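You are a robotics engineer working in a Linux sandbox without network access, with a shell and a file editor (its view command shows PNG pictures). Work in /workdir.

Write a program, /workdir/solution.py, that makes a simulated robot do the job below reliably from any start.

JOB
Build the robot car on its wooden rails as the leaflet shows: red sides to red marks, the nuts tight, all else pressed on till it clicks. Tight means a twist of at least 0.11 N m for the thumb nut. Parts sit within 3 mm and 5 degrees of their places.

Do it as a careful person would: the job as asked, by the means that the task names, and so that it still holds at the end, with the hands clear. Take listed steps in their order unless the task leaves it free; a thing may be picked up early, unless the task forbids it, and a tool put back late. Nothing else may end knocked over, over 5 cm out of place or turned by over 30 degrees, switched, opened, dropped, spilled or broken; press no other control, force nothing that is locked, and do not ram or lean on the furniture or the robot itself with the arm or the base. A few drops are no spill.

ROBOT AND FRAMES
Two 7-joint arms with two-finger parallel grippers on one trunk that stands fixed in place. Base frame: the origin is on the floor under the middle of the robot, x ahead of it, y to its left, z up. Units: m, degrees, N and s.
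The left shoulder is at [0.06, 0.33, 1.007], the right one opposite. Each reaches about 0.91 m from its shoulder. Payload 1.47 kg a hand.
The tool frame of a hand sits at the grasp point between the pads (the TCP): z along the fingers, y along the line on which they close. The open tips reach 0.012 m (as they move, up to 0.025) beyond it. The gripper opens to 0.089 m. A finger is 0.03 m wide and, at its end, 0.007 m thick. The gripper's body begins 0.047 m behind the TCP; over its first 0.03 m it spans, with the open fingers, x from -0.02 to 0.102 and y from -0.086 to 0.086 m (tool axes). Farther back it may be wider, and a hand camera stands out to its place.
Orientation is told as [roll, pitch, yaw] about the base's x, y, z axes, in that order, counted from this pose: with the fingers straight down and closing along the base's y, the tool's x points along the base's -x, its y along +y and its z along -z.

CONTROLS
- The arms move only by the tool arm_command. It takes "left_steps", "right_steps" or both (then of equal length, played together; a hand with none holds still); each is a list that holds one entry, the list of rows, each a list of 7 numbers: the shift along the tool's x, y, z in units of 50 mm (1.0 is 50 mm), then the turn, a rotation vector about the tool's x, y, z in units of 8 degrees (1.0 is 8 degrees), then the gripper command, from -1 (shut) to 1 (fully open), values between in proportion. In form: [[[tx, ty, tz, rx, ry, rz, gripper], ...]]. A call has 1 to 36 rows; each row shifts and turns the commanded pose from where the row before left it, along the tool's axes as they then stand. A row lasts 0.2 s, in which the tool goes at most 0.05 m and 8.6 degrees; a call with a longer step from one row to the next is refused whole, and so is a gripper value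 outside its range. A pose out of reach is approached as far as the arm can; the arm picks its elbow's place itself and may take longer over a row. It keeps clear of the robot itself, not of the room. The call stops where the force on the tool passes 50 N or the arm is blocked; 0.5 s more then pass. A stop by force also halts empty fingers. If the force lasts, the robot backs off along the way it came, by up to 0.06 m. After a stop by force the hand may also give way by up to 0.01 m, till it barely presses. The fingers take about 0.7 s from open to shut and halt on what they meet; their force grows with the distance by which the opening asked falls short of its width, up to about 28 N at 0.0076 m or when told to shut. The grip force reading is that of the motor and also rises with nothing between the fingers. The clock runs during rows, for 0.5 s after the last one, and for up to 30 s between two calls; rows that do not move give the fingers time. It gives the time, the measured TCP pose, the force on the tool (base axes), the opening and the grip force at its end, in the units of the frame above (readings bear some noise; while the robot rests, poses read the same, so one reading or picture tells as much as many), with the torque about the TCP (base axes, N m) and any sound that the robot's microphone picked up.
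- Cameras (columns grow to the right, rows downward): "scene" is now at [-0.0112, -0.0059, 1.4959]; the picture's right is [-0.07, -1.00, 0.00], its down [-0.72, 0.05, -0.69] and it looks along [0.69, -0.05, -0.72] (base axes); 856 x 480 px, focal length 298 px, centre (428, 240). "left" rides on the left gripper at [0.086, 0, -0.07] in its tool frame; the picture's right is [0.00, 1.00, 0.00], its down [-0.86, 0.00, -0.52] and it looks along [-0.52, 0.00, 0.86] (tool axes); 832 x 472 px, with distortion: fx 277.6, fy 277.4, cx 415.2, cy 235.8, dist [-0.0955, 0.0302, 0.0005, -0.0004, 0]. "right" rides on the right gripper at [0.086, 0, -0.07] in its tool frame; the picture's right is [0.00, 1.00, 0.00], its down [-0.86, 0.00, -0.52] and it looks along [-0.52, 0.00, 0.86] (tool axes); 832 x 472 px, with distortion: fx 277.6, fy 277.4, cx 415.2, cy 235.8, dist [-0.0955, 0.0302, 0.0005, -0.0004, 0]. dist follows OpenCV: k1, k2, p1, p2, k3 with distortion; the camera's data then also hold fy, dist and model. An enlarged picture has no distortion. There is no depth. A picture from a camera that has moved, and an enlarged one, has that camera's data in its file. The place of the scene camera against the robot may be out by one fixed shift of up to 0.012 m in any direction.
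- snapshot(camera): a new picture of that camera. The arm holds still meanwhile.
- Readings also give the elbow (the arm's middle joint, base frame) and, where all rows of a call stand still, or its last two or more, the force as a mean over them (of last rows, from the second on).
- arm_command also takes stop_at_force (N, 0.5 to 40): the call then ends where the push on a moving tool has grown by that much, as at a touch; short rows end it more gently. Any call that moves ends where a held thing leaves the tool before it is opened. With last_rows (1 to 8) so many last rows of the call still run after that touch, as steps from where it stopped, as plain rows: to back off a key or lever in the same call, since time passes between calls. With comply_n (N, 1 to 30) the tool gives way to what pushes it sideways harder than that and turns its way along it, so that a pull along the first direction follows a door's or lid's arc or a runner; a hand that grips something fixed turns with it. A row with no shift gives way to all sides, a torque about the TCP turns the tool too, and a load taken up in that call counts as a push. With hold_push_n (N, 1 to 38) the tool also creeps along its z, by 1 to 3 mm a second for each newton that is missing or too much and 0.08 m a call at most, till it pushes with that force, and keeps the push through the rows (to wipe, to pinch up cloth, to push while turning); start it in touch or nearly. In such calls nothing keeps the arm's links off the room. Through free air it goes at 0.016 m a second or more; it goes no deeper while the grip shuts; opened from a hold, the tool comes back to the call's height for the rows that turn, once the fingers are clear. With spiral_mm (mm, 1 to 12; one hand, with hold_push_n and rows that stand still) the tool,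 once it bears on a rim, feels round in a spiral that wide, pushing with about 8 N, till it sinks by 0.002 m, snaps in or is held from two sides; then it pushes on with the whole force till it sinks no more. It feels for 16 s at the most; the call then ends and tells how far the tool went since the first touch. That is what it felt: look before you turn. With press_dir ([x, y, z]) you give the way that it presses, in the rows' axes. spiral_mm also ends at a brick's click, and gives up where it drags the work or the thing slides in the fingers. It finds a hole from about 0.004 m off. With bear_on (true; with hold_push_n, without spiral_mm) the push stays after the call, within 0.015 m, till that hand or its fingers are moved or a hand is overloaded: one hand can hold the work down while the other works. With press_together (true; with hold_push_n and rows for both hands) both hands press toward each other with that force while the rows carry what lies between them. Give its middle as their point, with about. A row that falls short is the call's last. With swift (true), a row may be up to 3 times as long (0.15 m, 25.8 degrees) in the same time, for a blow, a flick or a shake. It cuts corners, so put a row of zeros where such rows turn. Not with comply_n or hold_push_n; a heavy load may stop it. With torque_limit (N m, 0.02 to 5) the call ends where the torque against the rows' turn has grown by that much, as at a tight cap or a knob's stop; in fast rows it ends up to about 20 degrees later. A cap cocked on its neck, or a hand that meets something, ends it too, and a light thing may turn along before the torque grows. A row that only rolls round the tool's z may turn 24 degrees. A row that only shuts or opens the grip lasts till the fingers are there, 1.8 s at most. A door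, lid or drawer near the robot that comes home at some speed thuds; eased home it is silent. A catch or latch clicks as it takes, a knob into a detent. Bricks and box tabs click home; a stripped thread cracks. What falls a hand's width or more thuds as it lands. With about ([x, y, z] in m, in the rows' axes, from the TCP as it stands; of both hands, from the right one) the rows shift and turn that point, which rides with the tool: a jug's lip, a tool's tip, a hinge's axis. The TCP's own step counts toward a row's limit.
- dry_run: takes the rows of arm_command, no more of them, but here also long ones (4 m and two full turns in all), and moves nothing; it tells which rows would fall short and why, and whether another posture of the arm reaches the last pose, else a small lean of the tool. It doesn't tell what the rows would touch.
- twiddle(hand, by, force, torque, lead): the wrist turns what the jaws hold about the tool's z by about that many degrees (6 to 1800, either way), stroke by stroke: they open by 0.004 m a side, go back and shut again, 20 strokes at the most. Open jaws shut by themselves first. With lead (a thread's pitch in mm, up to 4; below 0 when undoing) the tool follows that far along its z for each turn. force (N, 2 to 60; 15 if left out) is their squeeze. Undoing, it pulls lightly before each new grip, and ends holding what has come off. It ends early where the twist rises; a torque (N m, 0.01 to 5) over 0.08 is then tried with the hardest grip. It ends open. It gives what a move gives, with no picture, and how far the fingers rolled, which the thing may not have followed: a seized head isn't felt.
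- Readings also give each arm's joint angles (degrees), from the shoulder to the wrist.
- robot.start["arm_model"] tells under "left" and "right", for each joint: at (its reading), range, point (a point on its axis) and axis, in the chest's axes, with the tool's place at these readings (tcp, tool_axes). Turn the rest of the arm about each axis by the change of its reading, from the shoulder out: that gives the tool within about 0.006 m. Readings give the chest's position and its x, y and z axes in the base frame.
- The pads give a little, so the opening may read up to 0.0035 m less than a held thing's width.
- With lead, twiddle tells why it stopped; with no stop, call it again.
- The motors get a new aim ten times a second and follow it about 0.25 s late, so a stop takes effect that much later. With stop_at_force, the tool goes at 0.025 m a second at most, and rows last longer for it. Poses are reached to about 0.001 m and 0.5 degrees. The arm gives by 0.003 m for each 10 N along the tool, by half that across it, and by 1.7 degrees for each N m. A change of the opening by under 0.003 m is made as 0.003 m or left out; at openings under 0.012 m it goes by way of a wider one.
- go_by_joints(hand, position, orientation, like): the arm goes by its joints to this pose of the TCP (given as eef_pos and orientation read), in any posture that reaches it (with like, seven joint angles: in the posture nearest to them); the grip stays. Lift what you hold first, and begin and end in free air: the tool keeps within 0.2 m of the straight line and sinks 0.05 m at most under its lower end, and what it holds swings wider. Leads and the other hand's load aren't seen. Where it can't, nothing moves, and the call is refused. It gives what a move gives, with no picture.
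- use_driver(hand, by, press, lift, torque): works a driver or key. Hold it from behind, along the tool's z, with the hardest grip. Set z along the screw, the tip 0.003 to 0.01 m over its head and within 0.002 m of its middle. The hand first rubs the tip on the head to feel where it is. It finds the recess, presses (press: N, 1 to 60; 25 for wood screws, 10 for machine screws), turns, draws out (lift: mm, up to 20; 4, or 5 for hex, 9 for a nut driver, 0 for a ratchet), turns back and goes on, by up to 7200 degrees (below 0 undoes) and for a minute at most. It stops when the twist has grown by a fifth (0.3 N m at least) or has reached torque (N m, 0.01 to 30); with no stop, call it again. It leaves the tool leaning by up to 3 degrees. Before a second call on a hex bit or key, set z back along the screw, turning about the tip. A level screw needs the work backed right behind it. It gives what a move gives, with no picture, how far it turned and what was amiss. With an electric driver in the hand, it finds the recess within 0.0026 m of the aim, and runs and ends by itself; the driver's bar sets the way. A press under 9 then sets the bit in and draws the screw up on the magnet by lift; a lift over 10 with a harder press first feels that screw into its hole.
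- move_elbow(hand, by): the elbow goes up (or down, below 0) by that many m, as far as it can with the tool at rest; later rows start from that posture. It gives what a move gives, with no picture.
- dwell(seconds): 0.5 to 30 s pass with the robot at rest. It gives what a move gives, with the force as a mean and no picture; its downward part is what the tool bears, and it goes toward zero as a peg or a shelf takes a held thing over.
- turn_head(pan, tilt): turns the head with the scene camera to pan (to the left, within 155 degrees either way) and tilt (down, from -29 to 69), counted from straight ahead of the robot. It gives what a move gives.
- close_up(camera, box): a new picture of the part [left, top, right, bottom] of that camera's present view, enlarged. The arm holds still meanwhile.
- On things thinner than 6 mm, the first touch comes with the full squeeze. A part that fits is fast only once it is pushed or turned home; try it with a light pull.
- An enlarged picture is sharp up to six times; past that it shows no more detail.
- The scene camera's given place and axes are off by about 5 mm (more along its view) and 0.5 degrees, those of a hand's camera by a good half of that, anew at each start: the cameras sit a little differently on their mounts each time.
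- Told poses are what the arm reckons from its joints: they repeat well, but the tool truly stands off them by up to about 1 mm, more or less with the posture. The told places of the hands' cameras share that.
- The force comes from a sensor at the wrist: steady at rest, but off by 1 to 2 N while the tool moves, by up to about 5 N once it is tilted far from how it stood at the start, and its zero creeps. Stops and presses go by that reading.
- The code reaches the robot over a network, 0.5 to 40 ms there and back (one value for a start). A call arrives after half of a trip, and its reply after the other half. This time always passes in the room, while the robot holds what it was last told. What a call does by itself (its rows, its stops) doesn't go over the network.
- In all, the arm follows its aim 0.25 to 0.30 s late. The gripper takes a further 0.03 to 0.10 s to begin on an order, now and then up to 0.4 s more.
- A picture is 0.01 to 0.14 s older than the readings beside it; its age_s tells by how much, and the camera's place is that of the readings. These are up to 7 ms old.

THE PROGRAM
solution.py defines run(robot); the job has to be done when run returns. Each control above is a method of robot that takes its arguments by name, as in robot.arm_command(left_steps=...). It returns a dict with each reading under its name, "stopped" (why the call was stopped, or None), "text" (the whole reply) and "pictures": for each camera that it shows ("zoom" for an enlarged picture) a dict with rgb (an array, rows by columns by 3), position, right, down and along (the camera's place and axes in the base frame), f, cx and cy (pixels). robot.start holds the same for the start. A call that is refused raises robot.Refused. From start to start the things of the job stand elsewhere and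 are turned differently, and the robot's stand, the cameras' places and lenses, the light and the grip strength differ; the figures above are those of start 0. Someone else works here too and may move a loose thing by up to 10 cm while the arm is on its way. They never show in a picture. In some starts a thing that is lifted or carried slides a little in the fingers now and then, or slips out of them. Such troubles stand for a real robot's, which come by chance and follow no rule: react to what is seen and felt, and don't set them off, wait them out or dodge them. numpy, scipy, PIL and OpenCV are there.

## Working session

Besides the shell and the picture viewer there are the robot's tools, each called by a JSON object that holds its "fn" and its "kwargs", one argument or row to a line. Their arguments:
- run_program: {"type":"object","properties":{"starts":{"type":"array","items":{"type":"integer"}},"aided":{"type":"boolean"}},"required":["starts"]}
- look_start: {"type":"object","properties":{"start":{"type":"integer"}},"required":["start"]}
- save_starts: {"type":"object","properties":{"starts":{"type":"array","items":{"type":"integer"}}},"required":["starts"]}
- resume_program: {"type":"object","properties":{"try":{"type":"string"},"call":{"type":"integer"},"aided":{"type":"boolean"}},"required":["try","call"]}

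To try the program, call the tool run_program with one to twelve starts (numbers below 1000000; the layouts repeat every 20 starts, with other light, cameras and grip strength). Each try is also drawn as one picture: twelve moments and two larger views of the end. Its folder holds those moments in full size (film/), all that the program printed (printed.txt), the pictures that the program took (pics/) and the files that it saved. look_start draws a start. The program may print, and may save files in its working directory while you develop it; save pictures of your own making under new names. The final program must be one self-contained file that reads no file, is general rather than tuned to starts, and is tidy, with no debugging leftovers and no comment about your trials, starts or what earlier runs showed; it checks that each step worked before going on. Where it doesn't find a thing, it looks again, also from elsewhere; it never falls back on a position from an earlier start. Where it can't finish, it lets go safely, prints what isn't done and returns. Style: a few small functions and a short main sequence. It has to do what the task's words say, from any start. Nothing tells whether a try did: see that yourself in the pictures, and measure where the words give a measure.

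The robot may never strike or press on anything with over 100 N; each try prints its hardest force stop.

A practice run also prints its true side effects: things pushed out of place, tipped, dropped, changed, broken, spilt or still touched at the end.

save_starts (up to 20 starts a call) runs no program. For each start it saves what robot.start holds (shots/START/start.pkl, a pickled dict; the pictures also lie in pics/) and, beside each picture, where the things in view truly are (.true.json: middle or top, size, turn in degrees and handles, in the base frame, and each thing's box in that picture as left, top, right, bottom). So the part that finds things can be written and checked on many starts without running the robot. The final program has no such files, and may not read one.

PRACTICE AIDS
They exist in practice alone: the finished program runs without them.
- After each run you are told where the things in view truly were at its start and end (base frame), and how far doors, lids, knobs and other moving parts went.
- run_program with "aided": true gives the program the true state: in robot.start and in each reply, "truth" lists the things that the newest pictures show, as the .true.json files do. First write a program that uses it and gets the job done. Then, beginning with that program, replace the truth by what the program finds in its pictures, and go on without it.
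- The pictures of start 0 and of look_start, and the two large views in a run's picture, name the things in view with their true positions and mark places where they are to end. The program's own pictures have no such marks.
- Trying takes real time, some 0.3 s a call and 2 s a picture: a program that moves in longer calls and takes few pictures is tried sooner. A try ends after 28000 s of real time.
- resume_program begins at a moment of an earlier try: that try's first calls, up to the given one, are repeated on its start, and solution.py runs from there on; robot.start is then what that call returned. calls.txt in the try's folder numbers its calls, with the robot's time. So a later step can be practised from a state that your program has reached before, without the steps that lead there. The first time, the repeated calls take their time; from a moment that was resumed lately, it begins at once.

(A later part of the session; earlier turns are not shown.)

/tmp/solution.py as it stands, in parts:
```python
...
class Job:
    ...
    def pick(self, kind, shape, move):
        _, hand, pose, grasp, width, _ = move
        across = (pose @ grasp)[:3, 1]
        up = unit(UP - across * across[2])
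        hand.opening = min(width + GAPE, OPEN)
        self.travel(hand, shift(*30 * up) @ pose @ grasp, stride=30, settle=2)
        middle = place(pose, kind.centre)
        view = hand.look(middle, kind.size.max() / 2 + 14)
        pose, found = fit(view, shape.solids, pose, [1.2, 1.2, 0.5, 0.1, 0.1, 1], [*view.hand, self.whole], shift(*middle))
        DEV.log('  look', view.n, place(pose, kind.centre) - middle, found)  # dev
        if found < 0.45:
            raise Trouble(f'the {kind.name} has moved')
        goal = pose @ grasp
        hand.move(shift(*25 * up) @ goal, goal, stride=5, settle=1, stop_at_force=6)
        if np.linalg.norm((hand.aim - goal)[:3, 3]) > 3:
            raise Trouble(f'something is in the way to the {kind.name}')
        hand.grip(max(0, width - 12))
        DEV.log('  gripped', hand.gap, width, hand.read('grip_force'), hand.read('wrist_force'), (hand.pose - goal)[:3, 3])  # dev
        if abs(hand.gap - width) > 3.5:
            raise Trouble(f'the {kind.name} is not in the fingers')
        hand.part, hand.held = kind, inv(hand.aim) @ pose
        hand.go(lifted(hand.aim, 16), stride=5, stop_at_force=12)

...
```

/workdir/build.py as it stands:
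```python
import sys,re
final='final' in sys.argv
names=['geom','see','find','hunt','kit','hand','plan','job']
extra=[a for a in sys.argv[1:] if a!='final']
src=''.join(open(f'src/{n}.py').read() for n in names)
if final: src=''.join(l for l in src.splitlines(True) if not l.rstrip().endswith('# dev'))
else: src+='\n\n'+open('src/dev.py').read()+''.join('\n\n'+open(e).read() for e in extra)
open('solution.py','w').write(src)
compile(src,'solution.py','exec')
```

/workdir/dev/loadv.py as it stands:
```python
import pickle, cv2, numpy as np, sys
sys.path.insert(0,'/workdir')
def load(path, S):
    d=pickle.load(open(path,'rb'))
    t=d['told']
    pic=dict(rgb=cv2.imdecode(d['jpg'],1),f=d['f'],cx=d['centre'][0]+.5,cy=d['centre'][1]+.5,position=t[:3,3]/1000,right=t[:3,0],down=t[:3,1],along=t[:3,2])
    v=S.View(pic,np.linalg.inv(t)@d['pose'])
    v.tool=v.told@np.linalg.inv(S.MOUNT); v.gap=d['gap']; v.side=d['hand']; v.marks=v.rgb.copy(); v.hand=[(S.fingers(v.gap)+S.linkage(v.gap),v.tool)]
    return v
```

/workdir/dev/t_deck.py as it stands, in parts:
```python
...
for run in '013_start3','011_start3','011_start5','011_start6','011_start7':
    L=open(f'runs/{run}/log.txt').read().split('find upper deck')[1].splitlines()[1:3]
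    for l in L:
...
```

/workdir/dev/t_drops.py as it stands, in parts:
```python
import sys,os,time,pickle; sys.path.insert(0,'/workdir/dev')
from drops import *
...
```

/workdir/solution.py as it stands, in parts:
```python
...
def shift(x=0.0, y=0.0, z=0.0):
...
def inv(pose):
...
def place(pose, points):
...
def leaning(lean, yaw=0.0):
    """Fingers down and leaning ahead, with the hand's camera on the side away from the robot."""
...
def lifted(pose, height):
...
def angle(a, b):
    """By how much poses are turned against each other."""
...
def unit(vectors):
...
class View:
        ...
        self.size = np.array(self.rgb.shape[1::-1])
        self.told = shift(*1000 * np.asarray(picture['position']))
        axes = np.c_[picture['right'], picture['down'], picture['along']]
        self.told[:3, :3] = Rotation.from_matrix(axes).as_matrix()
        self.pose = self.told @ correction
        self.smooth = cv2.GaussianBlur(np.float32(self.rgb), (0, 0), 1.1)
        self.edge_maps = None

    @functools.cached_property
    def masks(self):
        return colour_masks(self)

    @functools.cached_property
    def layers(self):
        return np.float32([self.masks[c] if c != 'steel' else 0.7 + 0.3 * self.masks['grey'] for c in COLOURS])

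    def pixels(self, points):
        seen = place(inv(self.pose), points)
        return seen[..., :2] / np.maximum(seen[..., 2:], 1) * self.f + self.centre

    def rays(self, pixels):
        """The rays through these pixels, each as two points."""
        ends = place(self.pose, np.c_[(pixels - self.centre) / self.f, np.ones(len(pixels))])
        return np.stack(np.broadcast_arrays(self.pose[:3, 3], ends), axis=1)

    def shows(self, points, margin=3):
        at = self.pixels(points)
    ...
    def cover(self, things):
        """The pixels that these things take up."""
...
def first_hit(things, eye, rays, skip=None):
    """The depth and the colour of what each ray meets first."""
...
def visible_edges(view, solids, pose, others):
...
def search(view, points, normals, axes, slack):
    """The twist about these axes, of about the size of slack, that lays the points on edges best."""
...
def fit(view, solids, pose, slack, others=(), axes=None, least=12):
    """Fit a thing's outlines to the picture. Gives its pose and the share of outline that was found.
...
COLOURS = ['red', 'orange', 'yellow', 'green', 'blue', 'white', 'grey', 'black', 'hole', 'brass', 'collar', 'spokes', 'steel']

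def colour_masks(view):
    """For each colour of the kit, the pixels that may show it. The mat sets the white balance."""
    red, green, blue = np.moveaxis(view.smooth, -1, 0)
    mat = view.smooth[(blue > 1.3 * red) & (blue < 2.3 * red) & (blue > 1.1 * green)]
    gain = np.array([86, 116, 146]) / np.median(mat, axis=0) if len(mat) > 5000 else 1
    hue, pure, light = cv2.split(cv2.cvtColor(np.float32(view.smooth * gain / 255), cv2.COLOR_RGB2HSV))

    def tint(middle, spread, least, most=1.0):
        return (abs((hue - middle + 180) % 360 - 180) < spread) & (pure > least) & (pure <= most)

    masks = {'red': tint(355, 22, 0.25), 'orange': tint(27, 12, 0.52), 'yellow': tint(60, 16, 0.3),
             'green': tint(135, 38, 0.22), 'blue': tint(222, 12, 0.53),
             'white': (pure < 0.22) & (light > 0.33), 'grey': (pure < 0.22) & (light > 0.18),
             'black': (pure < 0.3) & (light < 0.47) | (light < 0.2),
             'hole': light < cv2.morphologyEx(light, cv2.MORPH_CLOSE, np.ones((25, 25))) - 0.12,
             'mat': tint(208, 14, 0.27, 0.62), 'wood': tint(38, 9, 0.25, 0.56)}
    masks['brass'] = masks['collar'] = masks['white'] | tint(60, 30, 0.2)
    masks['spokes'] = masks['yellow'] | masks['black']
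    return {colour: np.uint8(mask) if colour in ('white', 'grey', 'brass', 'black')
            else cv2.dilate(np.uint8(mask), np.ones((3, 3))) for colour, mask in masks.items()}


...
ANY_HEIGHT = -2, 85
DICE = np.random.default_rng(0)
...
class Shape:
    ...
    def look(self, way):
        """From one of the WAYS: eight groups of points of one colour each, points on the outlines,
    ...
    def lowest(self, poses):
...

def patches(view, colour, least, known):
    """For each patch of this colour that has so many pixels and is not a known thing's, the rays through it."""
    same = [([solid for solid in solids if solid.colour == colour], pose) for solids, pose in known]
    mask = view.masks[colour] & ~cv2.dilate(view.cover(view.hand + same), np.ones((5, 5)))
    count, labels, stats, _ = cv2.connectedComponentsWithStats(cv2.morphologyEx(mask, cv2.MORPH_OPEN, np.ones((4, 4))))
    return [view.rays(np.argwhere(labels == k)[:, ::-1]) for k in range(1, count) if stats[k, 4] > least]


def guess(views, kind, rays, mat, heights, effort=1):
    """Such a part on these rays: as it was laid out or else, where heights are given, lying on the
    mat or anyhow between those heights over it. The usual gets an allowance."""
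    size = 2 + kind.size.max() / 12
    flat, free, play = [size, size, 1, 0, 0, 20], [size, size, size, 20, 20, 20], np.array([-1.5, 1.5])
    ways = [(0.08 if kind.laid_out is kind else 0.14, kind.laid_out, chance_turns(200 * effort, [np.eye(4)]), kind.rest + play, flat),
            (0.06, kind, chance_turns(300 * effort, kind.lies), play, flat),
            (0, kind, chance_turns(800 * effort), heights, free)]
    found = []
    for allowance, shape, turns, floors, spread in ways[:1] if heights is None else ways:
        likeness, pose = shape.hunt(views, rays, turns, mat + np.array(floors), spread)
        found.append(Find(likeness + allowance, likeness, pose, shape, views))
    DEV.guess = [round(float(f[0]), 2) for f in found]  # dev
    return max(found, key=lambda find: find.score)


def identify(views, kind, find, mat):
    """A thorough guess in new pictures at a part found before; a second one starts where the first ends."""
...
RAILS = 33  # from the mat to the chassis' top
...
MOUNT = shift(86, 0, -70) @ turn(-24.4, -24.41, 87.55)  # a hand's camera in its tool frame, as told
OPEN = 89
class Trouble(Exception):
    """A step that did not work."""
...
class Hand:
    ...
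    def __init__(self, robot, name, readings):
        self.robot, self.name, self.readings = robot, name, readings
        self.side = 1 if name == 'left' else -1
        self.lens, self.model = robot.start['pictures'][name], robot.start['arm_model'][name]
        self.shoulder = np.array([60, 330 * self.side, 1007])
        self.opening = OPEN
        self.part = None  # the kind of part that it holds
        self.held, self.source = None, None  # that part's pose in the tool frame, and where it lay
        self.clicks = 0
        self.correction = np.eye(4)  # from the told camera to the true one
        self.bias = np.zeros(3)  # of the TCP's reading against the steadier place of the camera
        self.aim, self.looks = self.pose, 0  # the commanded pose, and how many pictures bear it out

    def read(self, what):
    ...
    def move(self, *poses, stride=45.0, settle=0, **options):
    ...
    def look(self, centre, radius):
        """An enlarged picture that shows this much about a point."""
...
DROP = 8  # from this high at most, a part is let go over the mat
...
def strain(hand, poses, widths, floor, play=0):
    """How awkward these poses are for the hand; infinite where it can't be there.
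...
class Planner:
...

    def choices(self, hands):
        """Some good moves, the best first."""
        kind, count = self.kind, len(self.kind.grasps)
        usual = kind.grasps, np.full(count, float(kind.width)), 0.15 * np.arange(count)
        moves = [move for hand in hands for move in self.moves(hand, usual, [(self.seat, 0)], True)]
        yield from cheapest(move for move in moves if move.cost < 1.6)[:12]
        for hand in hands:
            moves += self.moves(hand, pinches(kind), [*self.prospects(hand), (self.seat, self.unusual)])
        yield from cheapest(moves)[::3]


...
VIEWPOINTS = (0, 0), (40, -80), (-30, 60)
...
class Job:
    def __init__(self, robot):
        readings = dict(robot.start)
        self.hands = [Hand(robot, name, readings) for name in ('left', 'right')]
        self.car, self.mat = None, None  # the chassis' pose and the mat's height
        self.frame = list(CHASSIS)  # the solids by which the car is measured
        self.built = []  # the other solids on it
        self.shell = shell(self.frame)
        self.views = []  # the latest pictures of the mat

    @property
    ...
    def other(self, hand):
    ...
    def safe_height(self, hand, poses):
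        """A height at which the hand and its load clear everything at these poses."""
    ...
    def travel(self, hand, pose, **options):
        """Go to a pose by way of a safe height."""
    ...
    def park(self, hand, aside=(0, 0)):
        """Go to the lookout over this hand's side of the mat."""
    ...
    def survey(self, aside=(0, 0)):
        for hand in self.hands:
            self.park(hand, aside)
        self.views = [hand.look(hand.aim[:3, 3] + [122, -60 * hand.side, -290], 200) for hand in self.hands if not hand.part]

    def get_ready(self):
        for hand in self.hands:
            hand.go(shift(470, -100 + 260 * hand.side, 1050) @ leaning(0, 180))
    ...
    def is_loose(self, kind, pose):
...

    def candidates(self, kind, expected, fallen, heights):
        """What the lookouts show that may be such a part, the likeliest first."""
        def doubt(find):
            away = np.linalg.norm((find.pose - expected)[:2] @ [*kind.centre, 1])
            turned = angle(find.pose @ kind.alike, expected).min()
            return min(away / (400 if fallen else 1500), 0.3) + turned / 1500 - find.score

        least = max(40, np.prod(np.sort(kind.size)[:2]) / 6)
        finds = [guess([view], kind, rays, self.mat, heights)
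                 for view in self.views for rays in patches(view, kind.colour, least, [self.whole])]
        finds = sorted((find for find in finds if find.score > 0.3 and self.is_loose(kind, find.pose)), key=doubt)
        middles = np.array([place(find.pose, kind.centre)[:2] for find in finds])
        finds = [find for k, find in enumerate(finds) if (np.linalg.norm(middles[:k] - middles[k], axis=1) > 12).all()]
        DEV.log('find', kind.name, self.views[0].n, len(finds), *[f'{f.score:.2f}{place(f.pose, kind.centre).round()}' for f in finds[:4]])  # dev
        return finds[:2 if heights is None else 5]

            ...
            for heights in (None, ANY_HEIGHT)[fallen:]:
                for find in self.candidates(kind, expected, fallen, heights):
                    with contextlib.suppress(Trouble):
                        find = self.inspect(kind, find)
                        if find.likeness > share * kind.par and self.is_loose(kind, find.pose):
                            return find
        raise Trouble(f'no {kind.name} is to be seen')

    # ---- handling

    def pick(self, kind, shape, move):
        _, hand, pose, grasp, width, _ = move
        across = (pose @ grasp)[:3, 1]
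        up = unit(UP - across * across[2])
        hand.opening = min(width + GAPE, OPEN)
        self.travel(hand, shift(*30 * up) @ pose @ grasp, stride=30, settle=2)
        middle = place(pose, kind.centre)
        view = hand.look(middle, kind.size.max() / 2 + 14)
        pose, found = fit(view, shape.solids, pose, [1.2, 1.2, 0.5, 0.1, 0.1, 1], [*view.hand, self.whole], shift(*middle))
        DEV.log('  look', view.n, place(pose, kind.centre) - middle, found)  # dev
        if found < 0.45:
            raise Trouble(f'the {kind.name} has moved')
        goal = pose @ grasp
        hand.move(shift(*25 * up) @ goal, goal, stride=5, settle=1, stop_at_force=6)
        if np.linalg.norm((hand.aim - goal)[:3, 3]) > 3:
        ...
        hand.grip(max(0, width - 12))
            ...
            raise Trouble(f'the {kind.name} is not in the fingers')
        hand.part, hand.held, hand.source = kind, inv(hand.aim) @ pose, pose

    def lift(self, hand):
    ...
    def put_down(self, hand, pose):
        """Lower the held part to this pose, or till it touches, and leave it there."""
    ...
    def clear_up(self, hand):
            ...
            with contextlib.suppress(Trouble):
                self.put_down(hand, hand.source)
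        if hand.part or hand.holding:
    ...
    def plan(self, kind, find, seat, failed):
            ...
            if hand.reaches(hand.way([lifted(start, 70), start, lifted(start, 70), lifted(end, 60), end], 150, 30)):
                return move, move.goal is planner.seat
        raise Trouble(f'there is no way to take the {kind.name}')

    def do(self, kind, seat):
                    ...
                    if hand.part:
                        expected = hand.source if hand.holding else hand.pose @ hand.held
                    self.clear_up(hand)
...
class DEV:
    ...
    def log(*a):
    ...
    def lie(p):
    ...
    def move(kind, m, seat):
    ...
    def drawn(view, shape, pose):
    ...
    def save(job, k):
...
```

```bash
cd /workdir; cat > dev/ed.py <<'E'
def sub(path, old, new):
    path='/workdir/src/'+path+'.py'; s=open(path).read()
    assert s.count(old)==1, (path, old, s.count(old))
    open(path,'w').write(s.replace(old,new))
def between(path, first, nxt, new):
    path='/workdir/src/'+path+'.py'; s=open(path).read()
    assert s.count(first)==1,(path,first,s.count(first))
    a=s.index(first); b=s.index(nxt,a+1) if nxt else len(s)
    open(path,'w').write(s[:a]+new+s[b:])
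E
python3 - <<'E'
import sys; sys.path.insert(0,'/workdir/dev')
from ed import *
sub('see', '''    @functools.cached_property
    def masks(self):
        return colour_masks(self)
''', '''    @functools.cached_property
    def balanced(self):
        """The picture with the mat in its usual colour."""
        red, green, blue = np.moveaxis(self.smooth, -1, 0)
        mat = self.smooth[(blue > 1.3 * red) & (blue < 2.3 * red) & (blue > 1.1 * green)]
        return self.smooth * np.float32([86, 116, 146] / np.median(mat, axis=0) if len(mat) > 5000 else 1)

    @functools.cached_property
    def masks(self):
        return colour_masks(self.balanced)
''')
sub('see', '''        return np.float32([self.masks[c] if c != 'steel' else 0.7 + 0.3 * self.masks['grey'] for c in COLOURS])
''', '''        steel = 0.7 + 0.3 * self.masks['grey'] - 0.6 * self.masks['black']
        return np.float32([self.masks.get(colour, steel) for colour in COLOURS])
''')
between('find', 'def colour_masks', '    def tint', '''def colour_masks(picture):
    """For each colour of the kit, the pixels that may show it."""
    hue, pure, light = cv2.split(cv2.cvtColor(picture / 255, cv2.COLOR_RGB2HSV))

''')
between('hunt', 'def patches', 'def guess', '''def patches(view, colour, least, known, within=1):
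    """For each patch of this colour that has so many pixels and is not a known thing's, the rays through it."""
    same = [([solid for solid in solids if solid.colour == colour], pose) for solids, pose in known]
    mask = view.masks[colour] & within & ~cv2.dilate(view.cover(view.hand + same), np.ones((5, 5)))
    count, labels, stats, _ = cv2.connectedComponentsWithStats(cv2.morphologyEx(mask, cv2.MORPH_OPEN, np.ones((4, 4))))
    return [view.rays(np.argwhere(labels == k)[:, ::-1]) for k in range(1, count) if stats[k, 4] > least]


def changes(view, earlier):
    """The pixels about which a lookout differs from an earlier one."""
    corners = [(x, y, -RAILS) for x in (-100, 100) for y in (-200, 200)]
    warp = cv2.getPerspectiveTransform(*[np.float32(each.pixels(place(each.car, corners))) for each in (earlier, view)])
    old, near = cv2.warpPerspective(earlier.balanced, warp, view.size, borderMode=cv2.BORDER_REPLICATE), np.ones((5, 5))
    off = np.maximum(view.balanced - cv2.dilate(old, near), cv2.erode(old, near) - view.balanced).max(axis=2)
    return cv2.dilate(cv2.morphologyEx(np.uint8(off > 22), cv2.MORPH_OPEN, np.ones((3, 3))), near)


''')
sub('job', "        self.views = []  # the latest pictures of the mat\n", "        self.views = []  # the latest lookouts over the mat\n        self.first_views = {}  # for each kind, those from before it was handled\n")
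between('job', '    def candidates(self', '    # ---- handling', '''    def candidates(self, kind, expected, fallen, anywhere):
        """What the lookouts show that may be such a part, the likeliest first. Unless it may lie
        anyhow anywhere, it lies as laid out or else where the lookouts have changed."""
        def doubt(find):
            away = np.linalg.norm((find.pose - expected)[:2] @ [*kind.centre, 1])
            turned = angle(find.pose @ kind.alike, expected).min()
            return min(away / (400 if fallen else 1500), 0.3) + turned / 1500 - find.score

        least, finds = max(40, np.prod(np.sort(kind.size)[:2]) / 6), []
        for view, earlier in zip(self.views, self.first_views.setdefault(kind, self.views)):
            for rays in patches(view, kind.colour, least, [self.whole], 1 if anywhere else changes(view, earlier)):
                find = guess([view], kind, rays, self.mat, ANY_HEIGHT)
                finds.append(find._replace(score=find.score + 0.1 * fallen))
            if not anywhere:
                finds += [guess([view], kind, rays, self.mat, None) for rays in patches(view, kind.colour, least, [self.whole])]
        finds = sorted((find for find in finds if find.likeness > 0.4 * kind.par and self.is_loose(kind, find.pose)), key=doubt)
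        middles = np.array([place(find.pose, kind.centre)[:2] for find in finds])
        finds = [find for k, find in enumerate(finds) if (np.linalg.norm(middles[:k] - middles[k], axis=1) > 12).all()]
        DEV.log('find', kind.name, self.views[0].n, len(finds), 'any' * anywhere, *[f'{f.score:.2f}{place(f.pose, kind.centre).round()}' for f in finds[:4]])  # dev
        return finds[:4]

    def viewpoints(self, hand, kind, pose):
        """Two poses over a part from which the car hides it least."""
        middle, corners, options = place(pose, kind.centre), place(pose, DICE.choice(kind.hull, 40)), []
        for back, aside in (70, 40), (30, -40), (30, 40), (70, -40), (60, 95), (60, -95), (0, 0), (130, 0):
            stands = [shift(middle[0] - back - 3 * more, np.clip(middle[1] + aside * hand.side, -400, 400), 0)
                      @ leaning(26 + more) for more in (0, 8, 16, 24)]
            stands = np.array([lifted(stand, self.safe_height(hand, [stand]) + 15) for stand in stands])
            stand = stands[np.argmax(strain(hand, lifted(stands, -70), OPEN, 0) < np.inf)]
            eye = place(stand, MOUNT[:3, 3])
            hidden = first_hit([self.whole], eye, unit(corners - eye))[0] < np.linalg.norm(corners - eye, axis=1) - 5
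            options.append((hidden.mean() + 0.03 * len(options), stand))
        return [stand for _, stand in sorted(options, key=lambda option: option[0])[:2]]

    def inspect(self, kind, find):
        """Measure a part in two pictures from over it."""
        middle, views = place(find.pose, kind.centre), []
        hand = self.hands[int(middle[1] < self.car[1, 3])]
        self.park(self.other(hand))
        hand.opening = OPEN
        for stand in self.viewpoints(hand, kind, find.pose):
            self.travel(hand, stand, settle=2)
            views.append(hand.look(middle, kind.size.max() / 2 + 30))
        find = identify(views, kind, find, self.mat)
        DEV.log(' inspect', views[0].n, DEV.guess, place(find.pose, kind.centre), DEV.lie(find.pose), find.likeness); [DEV.drawn(v, find.shape, find.pose) for v in views]  # dev
        return find

    def find(self, kind, expected, fallen):
        """Look for a loose part of this kind, from ever new viewpoints and asking ever less."""
        for aside, share in zip(VIEWPOINTS, (0.76, 0.7, 0.64)):
            self.survey(aside)
            for anywhere in (False, True)[:1 + any(aside)]:
                for find in self.candidates(kind, expected, fallen, anywhere):
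                    with contextlib.suppress(Trouble):
                        find = self.inspect(kind, find)
                        if find.likeness > share * kind.par and self.is_loose(kind, find.pose):
                            return find
        raise Trouble(f'no {kind.name} is to be seen')

''')
sub('job', '''for hand in self.hands if not hand.part]
''', '''for hand in self.hands if not hand.part]
        for view in self.views:
            view.car = self.car
''')
sub('job', '''        pose, found = fit(view, shape.solids, pose, [1.2, 1.2, 0.5, 0.1, 0.1, 1], [*view.hand, self.whole], shift(*middle))
        DEV.log('  look', view.n, place(pose, kind.centre) - middle, found)  # dev
        if found < 0.45:
            raise Trouble(f'the {kind.name} has moved')
''', '''        others = [*view.hand, self.whole]
        if len(visible_edges(view, shape.solids, pose, others)[0]) > 20:
            pose, found = fit(view, shape.solids, pose, [1.2, 1.2, 0.5, 0.1, 0.1, 1], others, shift(*middle))
            DEV.log('  look', view.n, place(pose, kind.centre) - middle, found)  # dev
            if found < 0.45:
                raise Trouble(f'the {kind.name} has moved')
''')
sub('job', "        hand.part, hand.held, hand.source = kind, inv(hand.aim) @ pose, pose\n", "        hand.part, hand.held = kind, inv(hand.aim) @ pose\n")
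sub('job', '''                return move, move.goal is planner.seat
''', '''                hand.refuge = planner.refuge(move)
                return move, move.goal is planner.seat
''')
sub('job', "self.put_down(hand, hand.source)", "self.put_down(hand, hand.refuge)")
sub('job', "expected = hand.source if", "expected = hand.refuge if")
sub('hand', "        self.held, self.source = None, None  # that part's pose in the tool frame, and where it lay\n", "        self.held, self.refuge = None, None  # that part's pose in the tool frame, and where it can be left\n")
sub('plan', '''    def choices(self, hands):''', '''    def refuge(self, move):
        """Where to leave the part if the move fails: where it lay, unless that was not on the mat."""
        rests = self.kind.laid_out.lowest(self.pose), self.kind.lowest(self.pose)
        if move.goal is not self.seat or min(abs(rests - np.array([self.kind.rest, 0]) - self.mat)) < 2:
            return move.pose
        places, prices = self.places(move.hand)
        return places[np.argmin(prices + strain(move.hand, places @ move.grasp, move.width, self.mat, DROP))]

    def choices(self, hands):''')
E
python3 build.py; cat > /tmp/t.py <<'E'
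import sys; sys.path.insert(0,'/workdir/dev')
import solution as S
from solution import *
from loadv import load
from PIL import Image
ims=[]
for run,a,b,k in ('031_start41',61,102,7),('031_start41',61,118,7),('031_start42',97,112,12):
    import re
    L=open(f'runs/{run}/log.txt').read()
    car=lambda n: np.array(pickle.load(open(f'runs/{run}/state{n}.pkl','rb'))['car'])
    a=int(re.search(r'=== %d .*\n.*find [a-z ]+(\d+)'%k,L).group(1))
    row=[]
    for d in 0,1:
        e,v=load(f'runs/{run}/v{a+d:03d}.pkl',S),load(f'runs/{run}/v{b+d:03d}.pkl',S); e.car=car(k); v.car=car(k+1)
        t=time.time(); m=changes(v,e); print(time.time()-t)
        im=v.rgb.copy(); im[m>0]=im[m>0]//2+np.uint8([127,0,127]); row.append(im)
    ims.append(np.hstack(row))
Image.fromarray(np.vstack(ims)).resize((1400,1190)).save('/tmp/a.png')
E
PYTHONPATH=/workdir python3 /tmp/t.py
```

```text
Traceback (most recent call last):
  File "/tmp/t.py", line 2, in <module>
    import solution as S
  File "/tmp/solution.py", line 5, in <module>
    import cv2
ModuleNotFoundError: No module named 'cv2'
```

View /tmp/a.png

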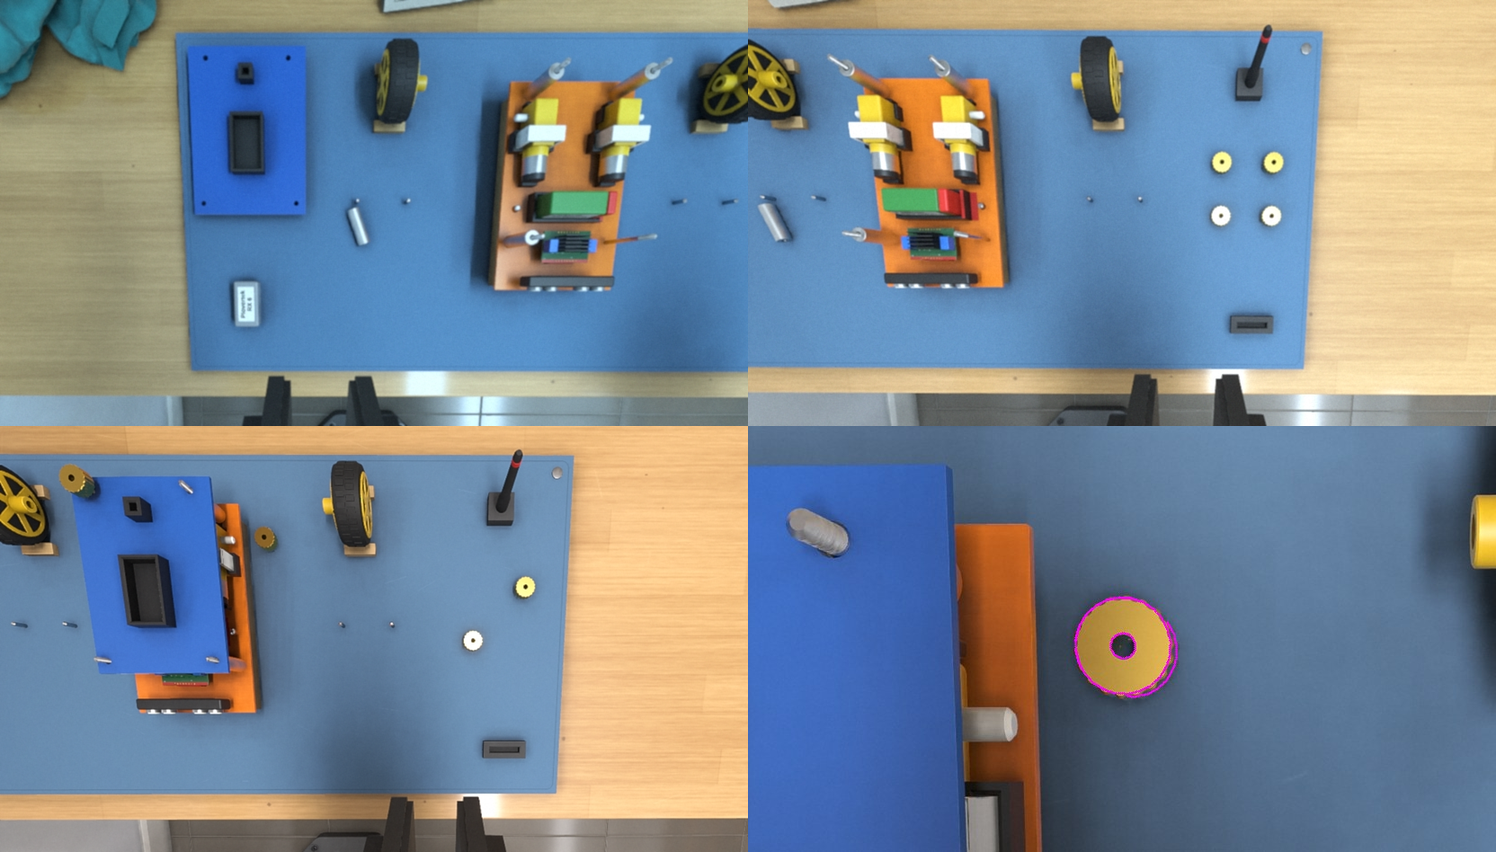

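```bash
cd /workdir; rm -f /tmp/solution.py; ls; wc -l src/*.py; cat /tmp/t.py
```

```text
build.py
dev
pics
runs
shots
solution.py
src
start0
   80 src/dev.py
   22 src/find.py
  174 src/geom.py
  147 src/hand.py
  141 src/hunt.py
  460 src/job.py
  116 src/kit.py
  207 src/plan.py
  177 src/see.py
 1524 total
import sys; sys.path.insert(0,'/workdir/dev')
import solution as S
from solution import *
from loadv import load
from PIL import Image
ims=[]
for run,a,b,k in ('031_start41',61,102,7),('031_start41',61,118,7),('031_start42',97,112,12):
    import re
    L=open(f'runs/{run}/log.txt').read()
    car=lambda n: np.array(pickle.load(open(f'runs/{run}/state{n}.pkl','rb'))['car'])
    a=int(re.search(r'=== %d .*\n.*find [a-z ]+(\d+)'%k,L).group(1))
    row=[]
    for d in 0,1:
        e,v=load(f'runs/{run}/v{a+d:03d}.pkl',S),load(f'runs/{run}/v{b+d:03d}.pkl',S); e.car=car(k); v.car=car(k+1)
        t=time.time(); m=changes(v,e); print(time.time()-t)
        im=v.rgb.copy(); im[m>0]=im[m>0]//2+np.uint8([127,0,127]); row.append(im)
    ims.append(np.hstack(row))
Image.fromarray(np.vstack(ims)).resize((1400,1190)).save('/tmp/a.png')
```

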